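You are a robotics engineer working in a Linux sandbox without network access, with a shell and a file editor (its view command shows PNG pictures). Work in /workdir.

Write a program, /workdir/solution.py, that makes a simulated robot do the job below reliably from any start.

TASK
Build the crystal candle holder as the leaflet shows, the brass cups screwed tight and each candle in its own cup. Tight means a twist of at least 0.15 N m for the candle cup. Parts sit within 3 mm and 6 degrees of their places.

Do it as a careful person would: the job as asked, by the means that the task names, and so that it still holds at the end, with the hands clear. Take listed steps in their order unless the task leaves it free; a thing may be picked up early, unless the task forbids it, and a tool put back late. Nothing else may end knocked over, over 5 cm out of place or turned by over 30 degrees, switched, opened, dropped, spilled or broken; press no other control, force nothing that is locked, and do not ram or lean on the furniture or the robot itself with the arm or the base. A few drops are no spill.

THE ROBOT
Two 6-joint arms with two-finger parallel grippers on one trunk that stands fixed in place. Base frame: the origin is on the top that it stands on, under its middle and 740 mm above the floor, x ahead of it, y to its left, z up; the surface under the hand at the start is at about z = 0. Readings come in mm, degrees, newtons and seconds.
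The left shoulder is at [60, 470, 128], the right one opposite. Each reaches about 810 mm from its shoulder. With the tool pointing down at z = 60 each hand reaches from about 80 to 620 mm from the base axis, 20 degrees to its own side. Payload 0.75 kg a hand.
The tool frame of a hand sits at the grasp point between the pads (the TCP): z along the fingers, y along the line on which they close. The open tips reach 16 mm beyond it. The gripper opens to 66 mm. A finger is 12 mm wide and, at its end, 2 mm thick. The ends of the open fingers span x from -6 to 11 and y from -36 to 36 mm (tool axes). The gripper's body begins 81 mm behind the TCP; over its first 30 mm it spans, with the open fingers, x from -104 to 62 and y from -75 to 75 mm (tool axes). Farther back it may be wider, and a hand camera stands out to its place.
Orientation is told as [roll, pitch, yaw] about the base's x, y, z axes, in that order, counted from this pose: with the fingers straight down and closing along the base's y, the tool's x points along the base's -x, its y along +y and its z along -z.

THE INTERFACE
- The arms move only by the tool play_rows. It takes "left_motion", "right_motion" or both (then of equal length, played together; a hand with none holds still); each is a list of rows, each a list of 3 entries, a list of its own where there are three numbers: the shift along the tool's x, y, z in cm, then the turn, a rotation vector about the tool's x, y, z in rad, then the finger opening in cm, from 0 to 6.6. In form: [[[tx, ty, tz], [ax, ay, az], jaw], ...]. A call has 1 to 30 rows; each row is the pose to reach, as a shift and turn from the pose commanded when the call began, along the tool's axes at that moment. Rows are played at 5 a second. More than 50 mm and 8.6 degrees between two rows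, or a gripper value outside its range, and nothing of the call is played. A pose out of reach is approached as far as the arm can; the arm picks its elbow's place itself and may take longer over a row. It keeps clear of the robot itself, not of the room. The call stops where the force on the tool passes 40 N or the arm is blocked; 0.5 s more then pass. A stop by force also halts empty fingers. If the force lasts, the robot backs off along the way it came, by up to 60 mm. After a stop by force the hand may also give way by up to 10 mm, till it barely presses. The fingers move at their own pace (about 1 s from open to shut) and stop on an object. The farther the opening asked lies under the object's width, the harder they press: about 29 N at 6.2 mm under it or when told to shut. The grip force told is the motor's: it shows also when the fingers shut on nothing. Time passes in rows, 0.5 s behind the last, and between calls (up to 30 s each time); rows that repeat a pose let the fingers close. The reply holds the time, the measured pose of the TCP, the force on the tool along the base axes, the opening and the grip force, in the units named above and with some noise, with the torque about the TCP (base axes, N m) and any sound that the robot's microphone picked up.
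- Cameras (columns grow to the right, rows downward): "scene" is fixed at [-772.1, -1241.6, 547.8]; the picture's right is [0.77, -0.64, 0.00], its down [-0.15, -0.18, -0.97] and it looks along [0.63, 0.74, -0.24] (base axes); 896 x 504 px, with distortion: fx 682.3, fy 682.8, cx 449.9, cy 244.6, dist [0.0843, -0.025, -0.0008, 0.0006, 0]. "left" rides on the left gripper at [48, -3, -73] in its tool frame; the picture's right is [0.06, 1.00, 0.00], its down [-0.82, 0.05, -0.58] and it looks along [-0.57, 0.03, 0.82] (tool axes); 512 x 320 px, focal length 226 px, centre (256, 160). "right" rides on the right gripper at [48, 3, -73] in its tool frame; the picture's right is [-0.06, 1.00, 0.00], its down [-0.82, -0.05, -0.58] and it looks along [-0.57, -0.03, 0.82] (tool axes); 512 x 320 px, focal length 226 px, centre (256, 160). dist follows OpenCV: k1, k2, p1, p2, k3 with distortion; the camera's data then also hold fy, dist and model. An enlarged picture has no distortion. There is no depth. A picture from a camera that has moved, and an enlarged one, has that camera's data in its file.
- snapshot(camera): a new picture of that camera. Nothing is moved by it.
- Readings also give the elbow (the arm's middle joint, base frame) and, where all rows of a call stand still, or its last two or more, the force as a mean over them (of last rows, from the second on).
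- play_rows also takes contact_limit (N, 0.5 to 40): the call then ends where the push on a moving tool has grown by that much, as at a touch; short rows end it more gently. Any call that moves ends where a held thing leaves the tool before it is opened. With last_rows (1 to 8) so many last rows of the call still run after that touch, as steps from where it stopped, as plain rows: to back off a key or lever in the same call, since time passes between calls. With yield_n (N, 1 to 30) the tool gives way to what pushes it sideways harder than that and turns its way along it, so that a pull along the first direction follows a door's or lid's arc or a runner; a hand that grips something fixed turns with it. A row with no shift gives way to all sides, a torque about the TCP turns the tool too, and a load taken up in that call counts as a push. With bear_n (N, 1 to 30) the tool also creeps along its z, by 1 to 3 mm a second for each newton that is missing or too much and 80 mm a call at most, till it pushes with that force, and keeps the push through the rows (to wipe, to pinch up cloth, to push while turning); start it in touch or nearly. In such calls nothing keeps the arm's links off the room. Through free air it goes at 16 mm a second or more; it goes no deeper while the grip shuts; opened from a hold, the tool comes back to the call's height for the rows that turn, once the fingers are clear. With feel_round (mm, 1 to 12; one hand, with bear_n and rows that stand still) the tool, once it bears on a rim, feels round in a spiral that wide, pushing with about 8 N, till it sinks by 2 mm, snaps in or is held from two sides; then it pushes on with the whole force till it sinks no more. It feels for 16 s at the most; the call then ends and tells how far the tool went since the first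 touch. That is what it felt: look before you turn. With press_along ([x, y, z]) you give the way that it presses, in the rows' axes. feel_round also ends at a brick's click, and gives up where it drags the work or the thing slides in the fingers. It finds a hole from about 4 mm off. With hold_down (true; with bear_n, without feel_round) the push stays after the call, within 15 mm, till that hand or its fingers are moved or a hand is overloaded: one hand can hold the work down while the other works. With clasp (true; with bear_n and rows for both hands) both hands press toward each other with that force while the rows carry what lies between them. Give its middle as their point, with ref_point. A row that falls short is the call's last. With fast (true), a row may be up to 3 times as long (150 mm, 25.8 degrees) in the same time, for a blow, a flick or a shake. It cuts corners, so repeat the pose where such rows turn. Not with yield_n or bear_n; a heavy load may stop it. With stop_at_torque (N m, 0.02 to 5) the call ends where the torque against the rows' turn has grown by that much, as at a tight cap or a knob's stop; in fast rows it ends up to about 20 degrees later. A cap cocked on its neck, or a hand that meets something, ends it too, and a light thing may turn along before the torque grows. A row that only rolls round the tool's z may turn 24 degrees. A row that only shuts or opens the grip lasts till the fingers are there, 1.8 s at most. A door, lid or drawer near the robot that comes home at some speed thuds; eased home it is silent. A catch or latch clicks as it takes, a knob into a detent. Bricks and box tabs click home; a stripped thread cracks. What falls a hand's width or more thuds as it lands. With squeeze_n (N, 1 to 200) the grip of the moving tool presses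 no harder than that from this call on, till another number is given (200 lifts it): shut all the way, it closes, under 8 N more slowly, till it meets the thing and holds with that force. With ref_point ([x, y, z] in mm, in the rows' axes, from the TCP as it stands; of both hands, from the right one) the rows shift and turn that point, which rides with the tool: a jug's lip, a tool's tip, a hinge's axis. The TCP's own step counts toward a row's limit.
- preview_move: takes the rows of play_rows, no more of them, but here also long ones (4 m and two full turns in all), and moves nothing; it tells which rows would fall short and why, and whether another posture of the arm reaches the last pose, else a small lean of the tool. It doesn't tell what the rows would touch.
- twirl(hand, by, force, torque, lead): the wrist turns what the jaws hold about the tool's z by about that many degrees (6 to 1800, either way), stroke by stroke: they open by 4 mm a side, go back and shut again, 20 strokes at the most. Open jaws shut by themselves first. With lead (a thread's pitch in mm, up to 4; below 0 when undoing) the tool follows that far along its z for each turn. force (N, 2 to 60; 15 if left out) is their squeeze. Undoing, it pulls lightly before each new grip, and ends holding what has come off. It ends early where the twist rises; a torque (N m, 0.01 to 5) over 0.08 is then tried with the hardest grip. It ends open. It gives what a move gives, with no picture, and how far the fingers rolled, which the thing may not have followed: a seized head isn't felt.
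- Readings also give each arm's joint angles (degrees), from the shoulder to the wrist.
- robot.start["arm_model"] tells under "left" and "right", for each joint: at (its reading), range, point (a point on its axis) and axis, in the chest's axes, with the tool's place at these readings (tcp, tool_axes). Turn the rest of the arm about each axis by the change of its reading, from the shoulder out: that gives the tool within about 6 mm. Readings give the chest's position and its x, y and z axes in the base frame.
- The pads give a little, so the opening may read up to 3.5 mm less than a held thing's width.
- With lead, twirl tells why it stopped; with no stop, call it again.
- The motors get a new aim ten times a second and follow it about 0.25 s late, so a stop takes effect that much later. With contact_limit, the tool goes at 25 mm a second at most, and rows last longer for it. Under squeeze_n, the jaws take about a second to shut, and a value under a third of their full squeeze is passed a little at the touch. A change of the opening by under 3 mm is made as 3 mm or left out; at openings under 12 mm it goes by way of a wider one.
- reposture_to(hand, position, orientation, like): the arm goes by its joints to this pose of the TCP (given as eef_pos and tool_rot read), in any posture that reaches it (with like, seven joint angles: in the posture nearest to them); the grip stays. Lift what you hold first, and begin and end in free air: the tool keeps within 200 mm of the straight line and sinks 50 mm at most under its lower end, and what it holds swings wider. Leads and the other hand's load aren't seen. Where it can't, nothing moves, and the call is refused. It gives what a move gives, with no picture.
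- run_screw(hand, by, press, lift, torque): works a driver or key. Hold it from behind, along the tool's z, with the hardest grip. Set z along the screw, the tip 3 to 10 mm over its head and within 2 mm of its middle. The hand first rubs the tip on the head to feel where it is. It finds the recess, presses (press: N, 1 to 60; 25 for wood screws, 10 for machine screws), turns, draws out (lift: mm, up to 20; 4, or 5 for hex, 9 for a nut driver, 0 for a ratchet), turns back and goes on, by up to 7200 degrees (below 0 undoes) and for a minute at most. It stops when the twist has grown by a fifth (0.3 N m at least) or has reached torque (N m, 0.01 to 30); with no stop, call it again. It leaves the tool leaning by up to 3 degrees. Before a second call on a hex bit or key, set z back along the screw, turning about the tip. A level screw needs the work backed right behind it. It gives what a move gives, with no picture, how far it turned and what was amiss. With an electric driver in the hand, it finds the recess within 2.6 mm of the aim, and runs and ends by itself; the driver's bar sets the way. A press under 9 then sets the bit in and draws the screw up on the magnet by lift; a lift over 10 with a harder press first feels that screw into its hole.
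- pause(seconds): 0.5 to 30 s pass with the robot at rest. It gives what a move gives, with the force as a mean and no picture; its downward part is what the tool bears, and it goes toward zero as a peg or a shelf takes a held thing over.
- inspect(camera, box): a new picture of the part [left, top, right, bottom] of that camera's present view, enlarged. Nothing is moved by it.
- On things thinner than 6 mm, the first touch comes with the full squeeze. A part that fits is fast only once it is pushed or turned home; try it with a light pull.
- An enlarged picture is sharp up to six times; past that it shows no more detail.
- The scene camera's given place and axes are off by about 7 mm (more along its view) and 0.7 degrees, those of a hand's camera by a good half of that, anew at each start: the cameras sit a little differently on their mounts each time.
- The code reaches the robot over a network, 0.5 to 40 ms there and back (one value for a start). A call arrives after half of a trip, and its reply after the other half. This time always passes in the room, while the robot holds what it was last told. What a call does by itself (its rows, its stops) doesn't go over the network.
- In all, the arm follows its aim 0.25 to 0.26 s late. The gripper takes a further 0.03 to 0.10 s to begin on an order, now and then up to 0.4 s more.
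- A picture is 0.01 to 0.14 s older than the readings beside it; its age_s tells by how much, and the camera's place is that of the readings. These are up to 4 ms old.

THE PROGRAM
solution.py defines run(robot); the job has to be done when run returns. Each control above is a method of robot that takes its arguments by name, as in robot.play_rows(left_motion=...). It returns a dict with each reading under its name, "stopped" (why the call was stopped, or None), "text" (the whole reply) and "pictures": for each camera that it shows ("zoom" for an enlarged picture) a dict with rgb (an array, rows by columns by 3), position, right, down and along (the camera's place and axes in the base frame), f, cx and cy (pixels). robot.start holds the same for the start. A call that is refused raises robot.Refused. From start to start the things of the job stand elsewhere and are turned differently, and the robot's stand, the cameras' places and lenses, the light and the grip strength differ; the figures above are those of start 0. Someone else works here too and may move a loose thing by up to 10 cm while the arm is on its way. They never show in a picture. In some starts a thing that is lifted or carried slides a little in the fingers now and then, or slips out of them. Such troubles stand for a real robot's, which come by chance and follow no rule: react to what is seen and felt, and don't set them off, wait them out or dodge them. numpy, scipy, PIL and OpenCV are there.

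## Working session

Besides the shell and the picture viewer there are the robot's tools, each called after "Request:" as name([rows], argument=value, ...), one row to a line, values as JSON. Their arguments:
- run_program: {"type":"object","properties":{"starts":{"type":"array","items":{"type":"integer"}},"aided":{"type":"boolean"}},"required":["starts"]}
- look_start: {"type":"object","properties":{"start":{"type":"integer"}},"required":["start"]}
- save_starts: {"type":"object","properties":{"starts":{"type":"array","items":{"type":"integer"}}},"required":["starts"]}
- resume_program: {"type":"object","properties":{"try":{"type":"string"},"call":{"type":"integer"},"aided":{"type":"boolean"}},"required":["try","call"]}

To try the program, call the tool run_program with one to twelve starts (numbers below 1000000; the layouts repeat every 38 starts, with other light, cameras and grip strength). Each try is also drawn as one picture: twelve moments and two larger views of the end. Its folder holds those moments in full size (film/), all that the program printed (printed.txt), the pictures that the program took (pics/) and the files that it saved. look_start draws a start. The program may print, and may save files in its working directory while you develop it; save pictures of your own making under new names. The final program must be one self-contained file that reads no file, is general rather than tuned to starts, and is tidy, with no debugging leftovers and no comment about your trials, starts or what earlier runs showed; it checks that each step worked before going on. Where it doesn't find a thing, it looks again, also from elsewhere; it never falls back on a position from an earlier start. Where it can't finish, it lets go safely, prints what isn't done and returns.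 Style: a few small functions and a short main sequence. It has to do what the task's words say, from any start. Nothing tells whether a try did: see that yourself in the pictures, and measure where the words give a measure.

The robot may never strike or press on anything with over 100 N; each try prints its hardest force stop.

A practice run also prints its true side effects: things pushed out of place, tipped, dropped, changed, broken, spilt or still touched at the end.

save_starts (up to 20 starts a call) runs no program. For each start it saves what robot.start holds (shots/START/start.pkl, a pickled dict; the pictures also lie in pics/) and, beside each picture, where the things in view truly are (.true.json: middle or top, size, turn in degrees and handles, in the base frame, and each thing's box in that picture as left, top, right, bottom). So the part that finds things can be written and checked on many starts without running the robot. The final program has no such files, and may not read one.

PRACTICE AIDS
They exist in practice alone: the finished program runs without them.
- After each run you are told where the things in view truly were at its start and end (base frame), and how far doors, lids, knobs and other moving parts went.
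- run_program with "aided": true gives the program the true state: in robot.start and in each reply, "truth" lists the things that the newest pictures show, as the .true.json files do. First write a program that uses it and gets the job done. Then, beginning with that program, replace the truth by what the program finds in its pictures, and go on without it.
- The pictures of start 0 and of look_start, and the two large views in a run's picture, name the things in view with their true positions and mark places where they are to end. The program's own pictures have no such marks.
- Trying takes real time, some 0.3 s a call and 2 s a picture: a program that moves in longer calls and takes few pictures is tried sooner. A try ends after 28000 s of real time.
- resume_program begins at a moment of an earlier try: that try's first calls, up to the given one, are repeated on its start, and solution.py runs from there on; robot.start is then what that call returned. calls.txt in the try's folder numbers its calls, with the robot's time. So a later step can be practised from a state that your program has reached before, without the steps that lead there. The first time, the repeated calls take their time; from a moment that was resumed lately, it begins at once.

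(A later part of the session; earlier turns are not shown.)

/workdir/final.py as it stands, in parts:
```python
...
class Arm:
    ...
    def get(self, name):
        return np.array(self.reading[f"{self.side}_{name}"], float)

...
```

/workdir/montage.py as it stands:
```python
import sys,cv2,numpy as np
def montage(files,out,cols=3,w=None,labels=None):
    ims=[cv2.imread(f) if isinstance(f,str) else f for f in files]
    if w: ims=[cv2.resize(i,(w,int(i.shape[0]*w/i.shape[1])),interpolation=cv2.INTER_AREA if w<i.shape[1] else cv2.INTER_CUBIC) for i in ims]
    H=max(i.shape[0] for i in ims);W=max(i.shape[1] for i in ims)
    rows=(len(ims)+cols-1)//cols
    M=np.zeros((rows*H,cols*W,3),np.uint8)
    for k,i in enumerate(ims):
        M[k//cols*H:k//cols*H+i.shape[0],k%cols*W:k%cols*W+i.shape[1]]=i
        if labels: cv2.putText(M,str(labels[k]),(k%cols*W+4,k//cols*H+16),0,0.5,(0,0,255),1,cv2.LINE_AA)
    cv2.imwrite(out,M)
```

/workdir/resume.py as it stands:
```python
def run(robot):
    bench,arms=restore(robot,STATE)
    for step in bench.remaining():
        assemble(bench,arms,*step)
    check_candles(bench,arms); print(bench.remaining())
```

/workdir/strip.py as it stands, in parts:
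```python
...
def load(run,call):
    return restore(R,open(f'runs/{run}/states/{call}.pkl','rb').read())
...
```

View /workdir/runs/049_start331/film.png

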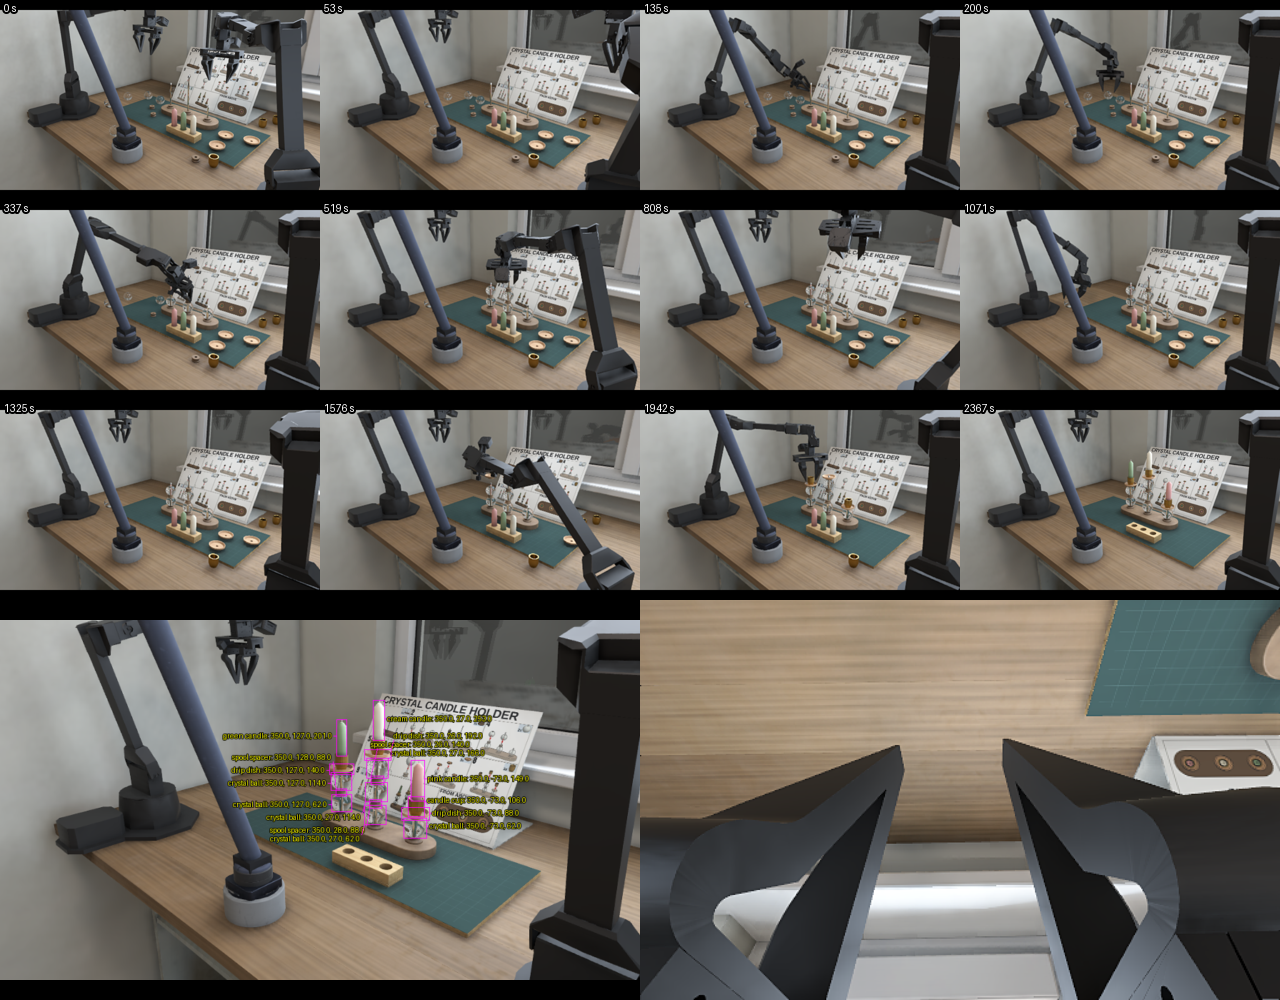

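View /workdir/runs/049_start328/film.png

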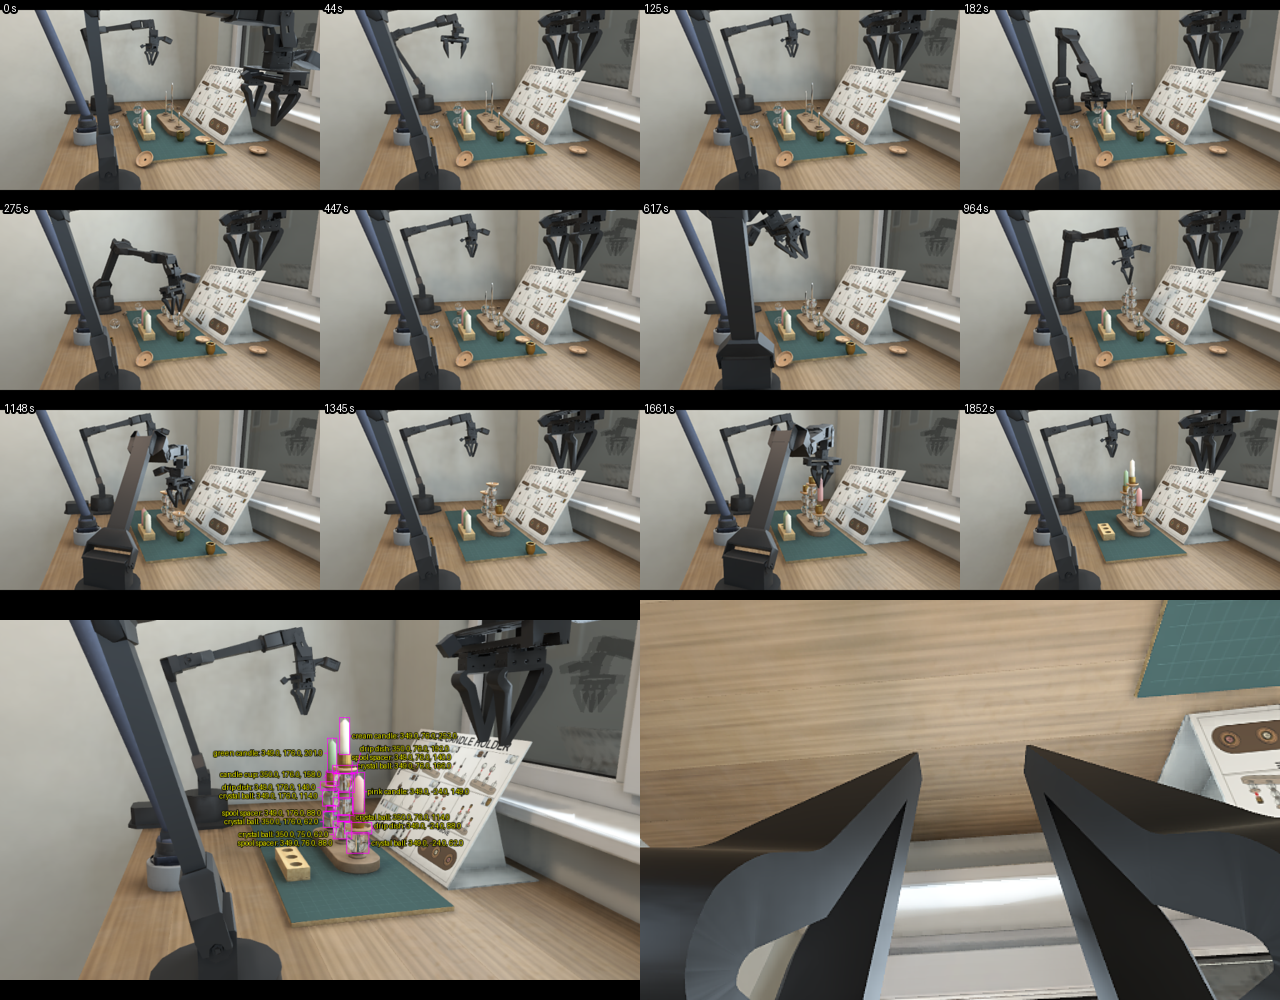

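```bash
cd /workdir; head -3 runs/049_start331/calls.txt | cut -c1-300; grep -n "reposture" runs/049_start331/calls.txt | cut -c1-170 | sed -n 17,70p; ls runs/049_start331/pics | wc -l; ls runs/049_start331/pics | sed -n 1,10p; cat lab.py | head -120; cat mk.py
```

```text
1 1.0 s pause
2 1.7 s reposture_to
3 2.5 s play_rows
400:400 473.2 s reposture_to
402:402 475.0 s reposture_to
438:438 521.2 s reposture_to
440:440 523.0 s reposture_to
544:544 587.9 s reposture_to
546:546 589.6 s reposture_to
549:549 592.9 s reposture_to
737:737 710.4 s reposture_to
739:739 712.2 s reposture_to
838:838 745.0 s reposture_to
840:840 746.7 s reposture_to
843:843 750.0 s reposture_to
1031:1031 865.5 s reposture_to
1033:1033 867.2 s reposture_to
1094:1094 896.9 s reposture_to
1096:1096 898.7 s reposture_to
1099:1099 901.9 s reposture_to
1287:1287 1017.5 s reposture_to
1289:1289 1019.2 s reposture_to
1393:1393 1073.9 s reposture_to
1395:1395 1075.6 s reposture_to
1398:1398 1078.9 s reposture_to
1586:1586 1193.5 s reposture_to
1588:1588 1195.2 s reposture_to
1642:1642 1238.7 s reposture_to
1644:1644 1240.5 s reposture_to
1832:1832 1357.5 s reposture_to
1834:1834 1359.2 s reposture_to
2138:2138 1502.7 s reposture_to
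2140:2140 1504.4 s reposture_to
2175:2175 1552.0 s reposture_to
2177:2177 1553.7 s reposture_to
2206:2206 1589.6 s reposture_to
2208:2208 1591.3 s reposture_to
2247:2247 1636.0 s reposture_to
2249:2249 1637.7 s reposture_to
2335:2335 1783.9 s reposture_to
2356:2356 1803.2 s reposture_to
2358:2358 1804.9 s reposture_to
2384:2384 1845.1 s reposture_to
2436:2436 1952.0 s reposture_to
2450:2450 1967.5 s reposture_to
2452:2452 1969.2 s reposture_to
2523:2523 2106.0 s reposture_to
2544:2544 2128.3 s reposture_to
2546:2546 2130.1 s reposture_to
2586:2586 2175.1 s reposture_to
2588:2588 2176.8 s reposture_to
2622:2622 2216.7 s reposture_to
2624:2624 2218.5 s reposture_to
2661:2661 2267.2 s reposture_to
2663:2663 2268.9 s reposture_to
1864
000_left.json
000_left.png
000_right.json
000_right.png
000_scene.json
000_scene.png
016_zoom.json
016_zoom.png
017_zoom.json
017_zoom.png


import pickle,time,os,glob
np.set_printoptions(precision=2,suppress=True,linewidth=200)
def dump(name,obj):
    def conv(o):
        if isinstance(o,Picture): return dict(PIC={k:(cv2.imencode('.png',v)[1] if k in('rgb','seamless') else v) for k,v in o.__dict__.items() if k not in('clear','edges')})
        if isinstance(o,Part): return dict(PART=(o.shape.name,o.centre,o.axis,o.score))
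        if isinstance(o,(list,tuple)): return [conv(x) for x in o]
        if isinstance(o,dict): return {k:conv(v) for k,v in o.items()}
        return o
    pickle.dump(conv(obj),open(name,'wb'))
NC=[0]; T0=time.time(); LOOKS=[]
def log(*a): open('log.txt','a').write(' '.join(map(str,a))+'\n')
def pp(p): return f'{p.shape.name} {p.centre.round(1)} ax {p.axis} s {p.score:.2f}'
class Counting:
    def __init__(s,r): s.r=r; s.start=r.start; s.Refused=r.Refused
    def __getattr__(s,n):
        def f(**k):
            NC[0]+=1; r=getattr(s.r,n)(**k)
            if n=='preview_move' and 'every row' not in r['text']: log('    preview',r['text'][:230].replace('\n',' '))
            return r
        return f
_call=Arm.call
def logged(self,name,**k):
    if 'feel_round' in k: log('FEEL')
    r=_call(self,name,**k); rows=k.get(self.side+'_motion',[])
    extra=[l for l in self.reading['text'].splitlines() if not l.startswith(('left_','right_','chest','time_s')) and 'joints allow' not in l]
    log(f"    #{NC[0]} t{self.reading['time_s']:.0f} {self.side[0]} {name} { {a:b for a,b in k.items() if 'motion' not in a and name!='reposture_to'} or ''} r{len(rows)} p{self.pose()[:3,3].round(1)} q{np.degrees(self.read_joints()).round()} F{self.get('contact_force')} M{self.get('wrist_torque')} w{self.width()} {extra or ''}")
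    return r
Arm.call=logged
def wrap(name,before=None,after=None):
    f=globals()[name]
    def g(*a,**k):
        if before: before(*a,**k)
        try: r=f(*a,**k)
        except Trouble as t:
            log(f'  !! {name}: {t}'); raise
        if after: after(r,*a,**k)
        return r
    globals()[name]=g
_look_at=Arm.look_at
def look_at(self,*a):
    p=_look_at(self,*a); p.n=NC[0]; LOOKS[:]=[p]; return p
Arm.look_at=look_at
def keep(tag,pics,**k):
    os.makedirs('looks',exist_ok=True); dump(f'looks/{pics[-1].n:04d}_{tag}.pkl',dict(pics=pics,**k))
def _bench(self,pictures,init=Bench.__init__):
    init(self,pictures); log('leaflet',self.leaflet[:3,3]-self.origin,np.degrees(rotvec(self.leaflet[:3,:3]))[2]); log('rods',[r.centre for r in self.rods.values()],'candles',{k:c.centre for k,c in self.candles.items()})
Bench.__init__=_bench
wrap('calibrate',before=lambda arm,pics:dump(f'views_{arm.side}.pkl',pics) if 0 else log('marks',sum(len(grid_marks(p)) for p in pics)))
wrap('align',before=lambda arms,pics:dump('survey.pkl',dict(V={a.side:[p for p in pics if p.side==a.side] for a in arms},err={a.side:a.error for a in arms})),after=lambda r,arms,pics:log('errors',[a.error.round(5).tolist() for a in arms]))
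def save_state(bench,arms,shape,*r):
    log('STEP',shape.name,*r,f'call {NC[0]} real {time.time()-T0:.0f}')
    os.makedirs('states',exist_ok=True)
    dump(f'states/{NC[0]}.pkl',dict(bench=bench.__dict__,arms=[{k:v for k,v in a.__dict__.items() if k!='robot'} for a in arms],step=(shape.name,)+r))
wrap('assemble',before=save_state)
wrap('choose',after=lambda r,*a:log(f'  plan {r[0].ease:.2f} {r[0].arm.side} {pp(r[0].part)} slant {np.degrees(angle(-r[0].pose[:3,2],r[0].part.axis)):.0f} -> {r[0].goal.centre.round(1)}'))
wrap('locate',before=lambda b,p,pics:keep('locate',pics,part=p,mat=b.mat),after=lambda r,b,p,pics:log(f'  locate {pp(r)} moved {r.centre-p.centre}'))
H=[0]
def _hand(r,arm):
    h,r=H[0],arm.held; keep('hand',LOOKS,held=h,out=r); log(f'  in hand {pp(r)} moved {r.centre-h.centre} {np.degrees(np.cross(h.axis,r.axis))} world {pp(r.moved(arm.pose()))}')
wrap('look_in_hand',before=lambda arm:H.__setitem__(0,arm.held),after=_hand)
def _seat(g,pics,*a,**k):
    r=fit_part(g,pics,freedom(1,.02) if g.shape is CANDLE else freedom([1,1,2],.03)); log(f'  seat {pp(r)} off {r.centre-g.centre}')
    if len(pics)==1: keep('seat',pics,goal=g,out=r)
wrap('seated',before=_seat)
wrap('tighten',after=lambda r,*a:log('  tighten',r))
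wrap('screw',before=lambda b,arms,rod:log('  screw',[(a.side,round(w[0],2),np.degrees(w[2]).round(),w[1] is not None and np.degrees(a.joints(w[1])).round()) for a in arms for w in [way_to_screw(b,a,b.stacks[rod][-1])]]))
for _n in('take','put','choose'): wrap(_n)
wrap('recover',before=lambda *a:log('RECOVER'))
_fh=Bench.follow_holder
def follow_holder(self,p):
    _fh(self,p); log('  holder',[r.centre for r in self.rods.values()])
Bench.follow_holder=follow_holder
_stock=Bench.take_stock
def take_stock(self,pics):
    dump(f'stock{NC[0]}.pkl',dict(pics=pics,bench=self.__dict__)) if NC[0]>170 and len(glob.glob('stock*'))<3 else 0
    _stock(self,pics)
    for s in STOCK:
        for p in self.loose(s): log('  stock',pp(p))
    for k,p in self.candles.items(): log('  stock',k,pp(p))
Bench.take_stock=take_stock
_follow=Arm.follow; CTRL=[]
def follow(self,way,*a,**k):
    _follow(self,way,*a,**k); e=(self.pose()-self.pose_at(way[-1]))[:3,3]
    log(f'          err {e.round(1)} trim {np.degrees(self.trim)}')
    if 0: open('ctrl.txt','a').write(repr([self.side,self.joints().tolist(),solve(self.side,self.aim).tolist(),self.heading.tolist(),list(map(float,way[-1])),self.held.shape.name if self.held else ''])+'\n')
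Arm.follow=follow
_run=run
def run(robot): _run(Counting(robot))
def restore(robot,path):
    S={s.name:s for s in STOCK}
    def conv(o):
        if isinstance(o,dict) and 'PART' in o:
            n,c,ax,sc=o['PART']; return Part(S[n] if n in S else min(RODS.values(),key=lambda r:abs(COLLAR_TOP-r.bottom-c[2])),c,ax,sc)
        if isinstance(o,list): return [conv(x) for x in o]
        if isinstance(o,dict): return {k:conv(v) for k,v in o.items()}
        return o
    D=conv(pickle.loads(path)); robot=Counting(robot); NC[0]=D.get('call',0)
    bench=Bench.__new__(Bench); bench.__dict__.update(D['bench'])
    arms=[Arm(robot,s) for s in SHOULDER]
    for a,d in zip(arms,D['arms']): a.__dict__.update(d)
    if not hasattr(bench,'slots'): bench.slots=[Part(CANDLE,bench.rack+n*45*Y) for n in(-1,0,1)]; bench.empty=[]
    bench.setbacks=0
    if not hasattr(bench,'leaflet'): bench.leaflet=frame(bench.rods['tall'].centre*[1,1,0]+[122,8,0])
    if not hasattr(bench,'origin'): bench.origin=bench.rods['tall'].centre.copy()
    return bench,arms
"""mk.py [try call [extra.py]]: builds solution.py; with a try and call, one that resumes there"""
import sys,glob,pickle
s='\n\n\n'.join(open(f).read().strip('\n') for f in sorted(glob.glob('/workdir/src/*.py')))+'\n'
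open('/workdir/final.py','w').write(s)
s+=open('/workdir/lab.py').read()
if len(sys.argv)>2:
    D=pickle.load(open(f'/workdir/runs/{sys.argv[1]}/states/{sys.argv[2]}.pkl','rb')); D['call']=int(sys.argv[2])
    s+=f'\nSTATE={pickle.dumps(D)!r}\n'
    s+=open(sys.argv[3]).read() if len(sys.argv)>3 else open('/workdir/resume.py').read()
open('/workdir/solution.py','w').write(s)
```

```bash
cd /workdir; ls -d runs/*_start* | awk -F_start '{n=$2%38; if(n==27) print $0}'; for d in $(ls -d runs/0[34]*_start* ); do c=$(grep -c "out of reach" $d/printed.txt 2>/dev/null); [ "$c" != "0" ] && echo $d $c; done; cat dev.py | head -80
```

```text
runs/014_start27
runs/037_start217
runs/049_start331
runs/031_start80 1
runs/037_start218 1
runs/039_start227 1
runs/049_start331 4
import os;os.environ["OMP_NUM_THREADS"]=os.environ["OPENBLAS_NUM_THREADS"]="1"
import glob,pickle,time,sys,json
for _f in sorted(glob.glob('/workdir/src/*.py')): exec(compile(open(_f).read(),_f,'exec'))
from montage import montage
np.set_printoptions(precision=2,suppress=True,linewidth=200)
def load(name):
    def conv(o):
        if isinstance(o,dict) and 'PIC' in o:
            p=Picture.__new__(Picture); p.__dict__.update({k:(cv2.imdecode(v,-1) if k in('rgb','seamless') and v.ndim<3 and min(v.shape+(1,)*(v.ndim==1))==1 else v) for k,v in o['PIC'].items()}); p.__dict__.setdefault('seamless',np.ones(p.rgb.shape[:2],np.uint8)); return p
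        if isinstance(o,(list,tuple)): return [conv(x) for x in o]
        if isinstance(o,dict): return {k:conv(v) for k,v in o.items()}
        return o
    return conv(pickle.load(open(name,'rb')))
class FakeRobot: start={}
def fake(side,err=None):
    a=Arm(FakeRobot,side)
    if err is not None: a.error=err
    return a
def bgr(p): return p.rgb[...,::-1].copy()

def draw(p,parts,gamma=.7,fing=False):
    O=(255*(bgr(p)/255.)**gamma).astype(np.uint8)
    for part in parts:
        pts,_=part.contour(p.eye); ok=p.shows(pts)
        for (u,v),k in zip(p.project(pts),ok):
            if abs(u)<5000 and abs(v)<5000: cv2.circle(O,(int(u*16),int(v*16)),14,(0,0,255) if k else (255,0,0),-1,cv2.LINE_AA,4)
    if fing: cv2.drawContours(O,cv2.findContours(p.clear.astype(np.uint8),cv2.RETR_LIST,cv2.CHAIN_APPROX_NONE)[0],-1,(0,255,0))
    return O
def pp(p): return f'{p.shape.name} {p.centre} tilt {np.degrees(angle(p.axis,UP)):.1f} ax {p.axis} s {p.score:.2f}'
def survey_of(path):
    D=load(path); arms=[fake(s,D['err'][s].copy()) for s in('left','right')]
    pics=[p for s in('left','right') for p in D['V'][s]]
    return arms,pics
def truth_of(n):
    th={}
    for f in glob.glob(f'/workdir/shots/{n%38}/pics/*.true.json'):
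        for t in json.load(open(f))['things']: th[(t['name'],tuple(t['centre']))]=t
    return list(th.values())
def mosaic(pics,z=15):
    P=plan_points(z); best=np.zeros(P.shape[:2]); O=np.zeros(P.shape,np.uint8)
    for p in pics:
        w=p.shows(P)*unit(p.eye-P)[...,2]; m=w>best; best[m]=w[m]
        O[m]=cv2.remap(cv2.blur(bgr(p),(3,3)),p.project(P).astype(np.float32),None,1)[m]
    return O
def aligned(path):
    arms,pics=survey_of(path); align(arms,pics); return arms,pics
cv2.setNumThreads(1)
def crops(pics,c,r=35,size=200,parts=None,k=6):
    out=[]
    for p in sorted(pics,key=lambda p:-unit(p.eye-c)[2]):
        if p.shows(np.array([c]))[0] and len(out)<k:
            u,v=p.project(np.array(c,float)); h=p.f*r/norm(p.eye-c); s=size/2/h
            out.append(cv2.warpAffine(draw(p,parts or [],.9),np.array([[s,0,size/2-s*u],[0,s,size/2-s*v]]),(size,size),flags=cv2.INTER_CUBIC))
    return out+[np.zeros((size,size,3),np.uint8)]*(k-len(out))
def bench_of(n):
    D=pickle.load(open(f'/workdir/benches/{n}.pkl','rb')); S={s.name:s for s in STOCK}
    B=Bench.__new__(Bench); B.mat=D['mat']; B.rods={k:Part(RODS[k],*p[1:]) for k,p in D['rods'].items()}
    B.candles={k:Part(CANDLE,*p[1:]) for k,p in D['candles'].items()}; B.rack=np.mean([c.centre for c in B.candles.values()],0)
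    B.stacks={k:[] for k in B.rods}; B.seen=[Part(S[p[0]],*p[1:]) for p in D['seen']]
    return B,[fake(s,e) for s,e in zip(('left','right'),D['err'])]
_load=load
def load(name):
    S={s.name:s for s in STOCK}
    def conv(o):
        if isinstance(o,dict) and 'PART' in o: return Part(S[o['PART'][0]],*o['PART'][1:])
        if isinstance(o,list): return [conv(x) for x in o]
        if isinstance(o,dict): return {k:conv(v) for k,v in o.items()}
        return o
    return conv(_load(name))
def state_of(run,call):
    S={s.name:s for s in STOCK}
    def conv(o):
        if isinstance(o,dict) and 'PART' in o:
            n,c,ax,sc=o['PART']; return Part(S[n] if n in S else min(RODS.values(),key=lambda r:abs(COLLAR_TOP-r.bottom-c[2])),c,ax,sc)
        if isinstance(o,list): return [conv(x) for x in o]
        if isinstance(o,dict): return {k:conv(v) for k,v in o.items()}
        return o
    D=conv(pickle.load(open(f'/workdir/runs/{run}/states/{call}.pkl','rb')) if call else _load(run))
    B=Bench.__new__(Bench); B.__dict__.update(D['bench'])
    if not hasattr(B,'leaflet'): B.leaflet=frame(B.rods['tall'].centre*[1,1,0]+[122,8,0])
```

```bash
cd /workdir; cat > t20.py <<'E'
import sys,json,numpy as np,cv2,os
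d=sys.argv[1]; a,b=map(int,sys.argv[2:4])
L=[l.split() for l in open(d+'/calls.txt')]
names={int(l[0]):l[3] for l in L}
fs=sorted(os.listdir(d+'/pics'),key=lambda f:int(f.split('_')[0]))
out=[]
for n in range(a,b):
    if names.get(n)=='inspect' and names.get(n-1)!='inspect' and names.get(n+1)!='inspect':
        f=[f for f in fs if int(f.split('_')[0])==n and f.endswith('.png')]
        if not f: continue
        j=json.load(open(d+'/pics/'+f[0][:-4]+'.json'))
        c=j.get('camera',j)
        print(n,np.round(c['position']),np.round(c['along'],2))
        im=cv2.resize(cv2.imread(d+'/pics/'+f[0]),(256,160),interpolation=cv2.INTER_AREA)
        cv2.putText(im,str(n),(3,14),0,.5,(0,0,255),1); out.append(im)
out+=[np.zeros_like(out[0])]*(-len(out)%6)
os.makedirs('v',exist_ok=True)
cv2.imwrite('v/m.png',np.vstack([np.hstack(out[i:i+6]) for i in range(0,len(out),6)]))
E
python t20.py runs/049_start331 520 2140; sed -n 544,553p runs/049_start331/calls.txt;  awk '$1>=739 && $1<=845 {print $3 $4}' runs/049_start331/calls.txt | uniq -c | head -20
```

```text
744 [ 372. -122.  402.] [-0.25 -0.19 -0.95]
1037 [ 152. -217.  381.] [ 0.19  0.   -0.98]
1296 [ 146. -239.  394.] [ 0.23  0.21 -0.95]
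1615 [ 424. -152.  422.] [ 0.17 -0.25 -0.95]
1623 [ 324. -326.  407.] [-0.05  0.06 -1.  ]
544 587.9 s reposture_to
545 588.9 s pause
546 589.6 s reposture_to
547 591.1 s play_rows
548 592.1 s pause
549 592.9 s reposture_to
550 592.9 s preview_move
551 596.6 s play_rows
552 596.7 s preview_move
553 601.6 s play_rows
      1 sreposture_to
      1 spreview_move
      2 splay_rows
      1 spause
      1 sinspect
     85 spreview_move
      1 splay_rows
      1 spause
      1 sinspect
      1 splay_rows
      1 spause
      1 sinspect
      1 splay_rows
      1 spause
      1 sreposture_to
      1 spause
      1 sreposture_to
      1 splay_rows
      1 spause
      1 sreposture_to
```

```bash
cd /workdir; for r in "441 548" "740 842" "1034 1098" "1290 1397" "1589 1643" "1835 2139"; do set -- $r; echo "-- $r"; awk -v a=$1 -v b=$2 '$1>=a && $1<=b {print $1, $4}' runs/049_start331/calls.txt | awk '{if($2!=p){if(p!="")printf "%s:%s x%d, ", s,p,c; s=$1;c=0;p=$2} c++} END{print s":"p" x"c}' | sed 's/preview_move/PV/g;s/play_rows/PL/g;s/reposture_to/RP/g;s/pause x1/pa/g;s/inspect/INS/g'; done; ls runs/049_start331/pics | sort -n | awk -F_ '{print $1}' | uniq | tail -3; cat runs/049_start331/pics/744_zoom.json | head -c 600; ls runs/037_start217/states; grep -v "^    #\|^          err" runs/037_start217/log.txt | grep -i "plan.*ball\|preview" | cut -c1-260 | head -30
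```

```text
-- 441 548
441:PV x1, 442:PL x2, 444:PV x1, 445:PL x1, 446:pa, 447:INS x1, 448:PV x43, 491:PL x1, 492:pa, 493:INS x1, 494:PV x4, 498:PL x1, 499:pa, 500:INS x1, 501:PV x35, 536:PL x1, 537:pa, 538:INS x1, 539:PL x1, 540:pa, 541:INS x1, 542:PL x1, 543:pa, 544:RP x1, 545:pa, 546:RP x1, 547:PL x1, 548:pa
-- 740 842
740:PV x1, 741:PL x2, 743:pa, 744:INS x1, 745:PV x85, 830:PL x1, 831:pa, 832:INS x1, 833:PL x1, 834:pa, 835:INS x1, 836:PL x1, 837:pa, 838:RP x1, 839:pa, 840:RP x1, 841:PL x1, 842:pa
-- 1034 1098
1034:PV x1, 1035:PL x1, 1036:pa, 1037:INS x1, 1038:PV x48, 1086:PL x1, 1087:pa, 1088:INS x1, 1089:PL x1, 1090:pa, 1091:INS x1, 1092:PL x1, 1093:pa, 1094:RP x1, 1095:pa, 1096:RP x1, 1097:PL x1, 1098:pa
-- 1290 1397
1290:PV x4, 1294:PL x1, 1295:pa, 1296:INS x1, 1297:PV x88, 1385:PL x1, 1386:pa, 1387:INS x1, 1388:PL x1, 1389:pa, 1390:INS x1, 1391:PL x1, 1392:pa, 1393:RP x1, 1394:pa, 1395:RP x1, 1396:PL x1, 1397:pa
-- 1589 1643
1589:PV x1, 1590:PL x1, 1591:pa, 1592:INS x1, 1593:PV x20, 1613:PL x1, 1614:pa, 1615:INS x1, 1616:PV x1, 1617:PL x1, 1618:pa, 1619:INS x1, 1620:PV x1, 1621:PL x1, 1622:pa, 1623:INS x1, 1624:PV x14, 1638:PL x1, 1639:pa, 1640:INS x1, 1641:pa, 1642:RP x1, 1643:pa
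-- 1835 2139
1835:PV x1, 1836:PL x1, 1837:pa, 1838:INS x1, 1839:PV x94, 1933:PL x1, 1934:pa, 1935:INS x1, 1936:PV x88, 2024:PL x1, 2025:pa, 2026:INS x1, 2027:PV x82, 2109:PL x1, 2110:pa, 2111:INS x1, 2112:PL x1, 2113:pa, 2114:INS x1, 2115:PL x4, 2119:PV x1, 2120:PL x2, 2122:pa, 2123:INS x1, 2124:PL x11, 2135:pa, 2136:INS x1, 2137:pa, 2138:RP x1, 2139:pa
2910
2911
2912
{"position": [371.6, -121.5, 402.3], "right": [0.9649, 0.0401, -0.2598], "down": [0.0862, -0.9818, 0.1689], "along": [-0.2482, -0.1853, -0.9508], "f": 675.0, "cx": 765.6, "cy": 161.5, "age_s": 0.033}1261.pkl
1296.pkl
1328.pkl
1358.pkl
1447.pkl
1515.pkl
156.pkl
1605.pkl
1634.pkl
1668.pkl
188.pkl
213.pkl
241.pkl
268.pkl
292.pkl
327.pkl
354.pkl
385.pkl
  plan 0.69 left ball [559.9 300.9  19.6] ax [0. 0. 1.] s 0.30 slant 55 -> [344.1  25.1  61.5]
  plan 0.89 left ball [ 46.1 141.6  19.3] ax [0. 0. 1.] s 0.14 slant 35 -> [344.  125.1  61.5]
  plan 0.83 left ball [387.2 236.   28. ] ax [0. 0. 1.] s 0.36 slant 25 -> [344.1 -74.9  61.5]
  plan 0.87 left ball [393.  330.9  28. ] ax [0. 0. 1.] s 0.38 slant 35 -> [344.1  25.1 113.5]
  plan 0.99 left ball [323.1 416.4  18.6] ax [0. 0. 1.] s 0.23 slant 15 -> [344.  125.1 113.5]
    preview left hand would fall short: row 19, 20, 21, 22, 23, 24 (row 19: the arm would meet the robot's body; short by 8.0 mm and 0.0 degrees; no clear posture reaches the last pose from here)
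    preview left hand would fall short: row 20, 21, 22, 23, 24 (row 20: the arm would meet the robot's body; short by 16.0 mm and 0.0 degrees; no clear posture reaches the last pose from here)
    preview left hand would fall short: row 19, 20, 21, 22, 23 (row 19: the arm would meet the robot's body; short by 16.0 mm and 0.0 degrees; no clear posture reaches the last pose from here)
    preview left hand would fall short: row 18, 19, 20, 21, 22, 23, 24 (row 18: the arm would meet the robot's body; short by 7.0 mm and 0.0 degrees; no clear posture reaches the last pose from here)
    preview left hand would fall short: row 19, 20, 21, 22, 23 (row 19: the arm would meet the robot's body; short by 5.0 mm and 0.0 degrees; no clear posture reaches the last pose from here)
    preview left hand would fall short: row 19, 20, 21, 22, 23, 24 (row 19: the arm would meet the robot's body; short by 17.0 mm and 0.0 degrees; no clear posture reaches the last pose from here)
    preview left hand would fall short: row 19, 20, 21, 22, 23, 24 (row 19: the arm would meet the robot's body; short by 6.0 mm and 0.0 degrees; no clear posture reaches the last pose from here)
    preview left hand would fall short: row 20, 21, 22, 23, 24 (row 20: the arm would meet the robot's body; short by 15.0 mm and 0.0 degrees; no clear posture reaches the last pose from here)
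    preview left hand would fall short: row 18, 19, 20, 21, 22, 23, 24 (row 18: the arm would meet the robot's body; short by 14.0 mm and 0.0 degrees; no clear posture reaches the last pose from here)
    preview left hand would fall short: row 20, 21, 22, 23 (row 20: the arm would meet the robot's body; short by 15.0 mm and 0.0 degrees; no clear posture reaches the last pose from here)
    preview left hand would fall short: row 20, 21, 22, 23, 24 (row 20: the arm would meet the robot's body; short by 13.0 mm and 0.0 degrees; no clear posture reaches the last pose from here)
    preview left hand would fall short: row 19, 20, 21, 22, 23, 24 (row 19: the arm would meet the robot's body; short by 11.0 mm and 0.0 degrees; no clear posture reaches the last pose from here)
    preview left hand would fall short: row 19, 20, 21, 22, 23, 24 (row 19: the arm would meet the robot's body; short by 15.0 mm and 0.0 degrees; no clear posture reaches the last pose from here)
    preview left hand would fall short: row 20, 21, 22, 23, 24 (row 20: the arm would meet the robot's body; short by 10.0 mm and 0.0 degrees; no clear posture reaches the last pose from here)
    preview left hand would fall short: row 20, 21, 22, 23, 24 (row 20: the arm would meet the robot's body; short by 17.0 mm and 0.0 degrees; no clear posture reaches the last pose from here)
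    preview left hand would fall short: row 17, 18, 19, 20, 21, 22, 23, 24 (row 17: the arm would meet the robot's body; short by 11.0 mm and 0.0 degrees; no clear posture reaches the last pose from here)
    preview left hand would fall short: row 20, 21, 22, 23, 24 (row 20: the arm would meet the robot's body; short by 16.0 mm and 0.0 degrees; no clear posture reaches the last pose from here)
    preview left hand would fall short: row 19, 20, 21, 22, 23, 24 (row 19: the arm would meet the robot's body; short by 8.0 mm and 0.0 degrees; no clear posture reaches the last pose from here)
    preview left hand would fall short: row 19, 20, 21, 22, 23 (row 19: the arm would meet the robot's body; short by 5.0 mm and 0.0 degrees; no clear posture reaches the last pose from here)
    preview left hand would fall short: row 19, 20, 21, 22, 23 (row 19: the arm would meet the robot's body; short by 16.0 mm and 0.0 degrees; no clear posture reaches the last pose from here)
    preview left hand would fall short: row 19, 20, 21, 22, 23, 24 (row 19: the arm would meet the robot's body; short by 6.0 mm and 0.0 degrees; no clear posture reaches the last pose from here)
    preview left hand would fall short: row 19, 20, 21, 22, 23, 24 (row 19: the arm would meet the robot's body; short by 17.0 mm and 0.0 degrees; no clear posture reaches the last pose from here)
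    preview left hand would fall short: row 20, 21, 22, 23, 24 (row 20: the arm would meet the robot's body; short by 15.0 mm and 0.0 degrees; no clear posture reaches the last pose from here)
    preview left hand would fall short: row 18, 19, 20, 21, 22, 23, 24 (row 18: the arm would meet the robot's body; short by 7.0 mm and 0.0 degrees; no clear posture reaches the last pose from here)
    preview left hand would fall short: row 20, 21, 22, 23 (row 20: the arm would meet the robot's body; short by 15.0 mm and 0.0 degrees; no clear posture reaches the last pose from here)
```

```bash
cd /workdir; awk '/^STEP ball tall call 385/{f=1} /^STEP dish tall/{f=0} f' runs/037_start217/log.txt | grep -v "^          err" | awk '/preview/{c++; next} {if(c){print "   ("c" refused)"; c=0} print}' | grep -v "^    #" | cut -c1-200 | head -50; cat resume.py; for r in 031_start80 037_start218 039_start227; do echo == $r; grep -B6 -A1 "out of reach" runs/$r/log.txt | grep -v "^          err" | cut -c1-420 | head -9; done
```

```text
STEP ball tall call 385 real 450
   (35 refused)
  plan 0.75 left ball [189.4 397.3  22.3] ax [-0.   -0.87  0.5 ] s 0.25 slant 25 -> [344.1  25.1 165.5]
  !! locate: 
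  !! take: 
  plan 0.95 left ball [188.9 398.   19.6] ax [0. 0. 1.] s 0.36 slant 15 -> [344.1  25.1 165.5]
  locate ball [189.8 397.3  20.4] ax [0. 0. 1.] s 0.34 moved [ 0.93 -0.66  0.81]
  !! locate: 
  !! take: 
   (33 refused)
  plan 0.71 left ball [189.8 397.3  22.1] ax [-0.05 -0.86  0.52] s 0.35 slant 25 -> [344.1  25.1 165.5]
  !! locate: 
  !! take: 
  plan 0.95 left ball [189.  397.8  19.6] ax [0. 0. 1.] s 0.36 slant 15 -> [344.1  25.1 165.5]
  !! locate: 
  !! take: 
   (28 refused)
  !! choose: no ball is within reach
  !! choose: no ball is within reach
RECOVER
  holder [array([344.67, 125.11, 149.83]), array([344.39,  25.11, 201.83]), array([344.11, -74.89,  97.83])]
  seat ball [345.   24.7 165.8] ax [ 0.04 -0.04  1.  ] s 0.11 off [ 0.65 -0.46  0.34]
  stock ball [189.8 397.3  22.2] ax [-0.03 -0.88  0.48] s 0.26
  stock dish [ 309.  -179.7   16. ] ax [0. 0. 1.] s 0.45
  stock dish [ 223.9 -196.8   16.1] ax [0. 0. 1.] s 0.41
  stock dish [ 337.  -263.8   16.3] ax [0. 0. 1.] s 0.40
  stock cup [ 569.8 -258.4   17. ] ax [0. 0. 1.] s 0.46
  stock cup [ 502.2 -231.2   17. ] ax [0. 0. 1.] s 0.46
  stock cup [ 141.2 -236.8   17. ] ax [0. 0. 1.] s 0.42
  stock green candle [213.9 -56.8  59.2] ax [0. 0. 1.] s 0.47
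  stock cream candle [ 214.2 -101.8   59.5] ax [0. 0. 1.] s 0.44
  stock pink candle [214.  -11.8  59.4] ax [0. 0. 1.] s 0.50
   (53 refused)
  plan 0.68 left ball [189.8 397.3  22.2] ax [-0.03 -0.88  0.48] s 0.26 slant 25 -> [344.4  25.1 165.5]
  !! locate: 
  !! take: 
  plan 0.86 left ball [188.9 398.3  19.2] ax [0. 0. 1.] s 0.38 slant 15 -> [344.4  25.1 165.5]
  locate ball [190.  397.3  20.2] ax [0. 0. 1.] s 0.33 moved [ 1.08 -1.01  1.09]
  locate ball [190.2 397.2  20.9] ax [0. 0. 1.] s 0.33 moved [ 0.15 -0.05  0.62]
  in hand ball [0.6 0.1 3.8] ax [ 0.24 -0.   -0.97] s 0.39 moved [ 1.55  0.11 -0.07] [-0.3   1.51 -0.08] world ball [346.1  26.9 237.1] ax [-0.02  0.    1.  ] s 0.39
FEEL
  !! put: the ball does not go on
RECOVER
  in hand ball [2.4 0.1 1.4] ax [ 0.23 -0.01 -0.97] s 0.39 moved [ 1.78 -0.03 -2.4 ] [-0.54  0.44 -0.13] world ball [355.7  25.7 235.7] ax [-0.03  0.03  1.  ] s 0.39
  in hand ball [1.8 0.2 1.8] ax [ 0.23 -0.02 -0.97] s 0.42 moved [-0.67  0.09  0.44] [-0.36 -0.38 -0.08] world ball [131.9  88.7  36.7] ax [-0.01 -0.    1.  ] s 0.42
  holder [array([344.61, 125.08, 149.83]), array([344.35,  25.08, 201.83]), array([344.09, -74.92,  97.83])]
  seat ball [346.   24.5 165.4] ax [ 0.09 -0.03  1.  ] s 0.12 off [ 1.68 -0.59 -0.1 ]
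  stock ball [130.1  90.5  21.7] ax [ 0.07 -0.79  0.61] s 0.22
  stock dish [ 309.1 -179.8   16.1] ax [0. 0. 1.] s 0.42
  stock dish [ 224.1 -196.8   16.2] ax [0. 0. 1.] s 0.40
def run(robot):
    bench,arms=restore(robot,STATE)
    for step in bench.remaining():
        assemble(bench,arms,*step)
    check_candles(bench,arms); print(bench.remaining())
== 031_start80
    #439 t417 l play_rows  r3 p[192.8 420.   42.4] q[-19.  -5. 141.  -0.  74.  -4.] F[1.1 1.5 1.3] M[-0.02  0.01 -0.07] w39.6 
  locate spool [174.6 424.2   7. ] ax [0. 0. 1.] s 0.53 moved [-0.05  0.    0.01]
    #441 t418 l play_rows  r4 p[179.8 422.3  20.4] q[-19.  -3. 145.  -0.  68.  -4.] F[0.7 1.2 2.3] M[ 0.    0.06 -0.1 ] w39.6 
    #442 t419 l play_rows {'squeeze_n': 200} r1 p[178.6 422.7  19.8] q[-20.  -3. 145.  -0.  67.  -4.] F[2.2 0.7 3.3] M[ 0.02  0.02 -0.07] w24.0 
    #443 t420 l play_rows  r4 p[177.1 423.1  40.3] q[-20.  -7. 144.  -0.  72.  -4.] F[ 1.  -1.1 -2.8] M[-0.07 -0.05  0.01] w24.0 ["left hand out of reach, approached as far as the arm can: row 3 (row 3: the arm would meet the robot's body; short by 6.0 mm and 0.0 degrees)"]
    #444 t421 l pause {'seconds': 0.5} r0 p[177.1 423.1  40.6] q[-20.  -7. 144.  -0.  73.  -4.] F[ 0.1 -0.9 -3.5] M[-0.04 -0.07  0.02] w24.0 
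  !! take: the left arm was stopped: out of reach
RECOVER
== 037_start218
    #414 t311 l play_rows  r16 p[243.8 482.2  85.2] q[ 30. -20. 143. -25.  71. 131.] F[2.7 1.1 0.5] M[ 0.02  0.05 -0.07] w58.5 
  locate ball [242.3 451.3  18.2] ax [0. 0. 1.] s 0.34 moved [-0.58 -0.73 -1.2 ]
    #416 t312 l play_rows  r3 p[243.1 464.8  45.8] q[ 25. -15. 149. -29.  60. 133.] F[0.5 0.6 1.3] M[0.03 0.02 0.02] w58.5 
  locate ball [242.5 451.1  17.9] ax [0. 0. 1.] s 0.33 moved [ 0.16 -0.22 -0.3 ]
    #418 t314 l play_rows  r4 p[241.5 456.8  29. ] q[ 24. -12. 151. -31.  55. 134.] F[1.  1.1 1.6] M[-0.01  0.08  0.02] w58.5 ["left hand out of reach, approached as far as the arm can: row 4 (row 4: the arm would meet the robot's body; short by 6.0 mm and 0.0 degrees)"]
    #419 t315 l pause {'seconds': 0.5} r0 p[241.2 456.7  28.9] q[ 24. -12. 151. -31.  55. 134.] F[0.2 0.1 2.4] M[ 0.02  0.06 -0.02] w58.5 
    #420 t316 l reposture_to  r0 p[241.2 456.7  28.9] q[ 24. -12. 151. -31.  55. 134.] F[ 0.8  0.7 -0.3] M[-0.03  0.04 -0.01] w58.5 
  !! take: the left arm was stopped: out of reach
RECOVER
== 039_start227
    #915 t1107 r play_rows  r26 p[ 132.9 -313.3   85.1] q[  34.  -13.  141.   28.   80. -144.] F[1.  0.2 1.6] M[-0.02  0.05 -0.01] w44.1 
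  locate cup [  90.1 -303.2   17.2] ax [0. 0. 1.] s 0.59 moved [-0.1   0.4   0.18]
    #917 t1109 r play_rows  r3 p[ 108.5 -307.9   51.3] q[  38.  -10.  147.   31.   70. -145.] F[ 0.9 -0.4  1.7] M[-0.06  0.01  0.  ] w44.1 
  locate cup [  89.9 -303.1   17. ] ax [0. 0. 1.] s 0.56 moved [-0.22  0.09 -0.24]
    #919 t1110 r play_rows  r4 p[  96.9 -304.8   34. ] q[  41.   -7.  149.   34.   65. -146.] F[ 0.7 -0.4  1.5] M[-0.03  0.05  0.01] w44.1 ["right hand out of reach, approached as far as the arm can: row 4 (row 4: the arm would meet the robot's body; short by 5.0 mm and 0.0 degrees)"]
    #920 t1111 r pause {'seconds': 0.5} r0 p[  96.8 -304.9   33.9] q[  41.   -7.  149.   34.   65. -146.] F[ 1.2 -0.2  1.6] M[-0.04  0.04  0.  ] w44.1 
    #921 t1112 r reposture_to  r0 p[  96.7 -304.6   34. ] q[  41.   -7.  149.   34.   65. -146.] F[-1.4  0.  -0.1] M[ 0.01 -0.05 -0.05] w44.1 
  !! take: the right arm was stopped: out of reach
RECOVER
```

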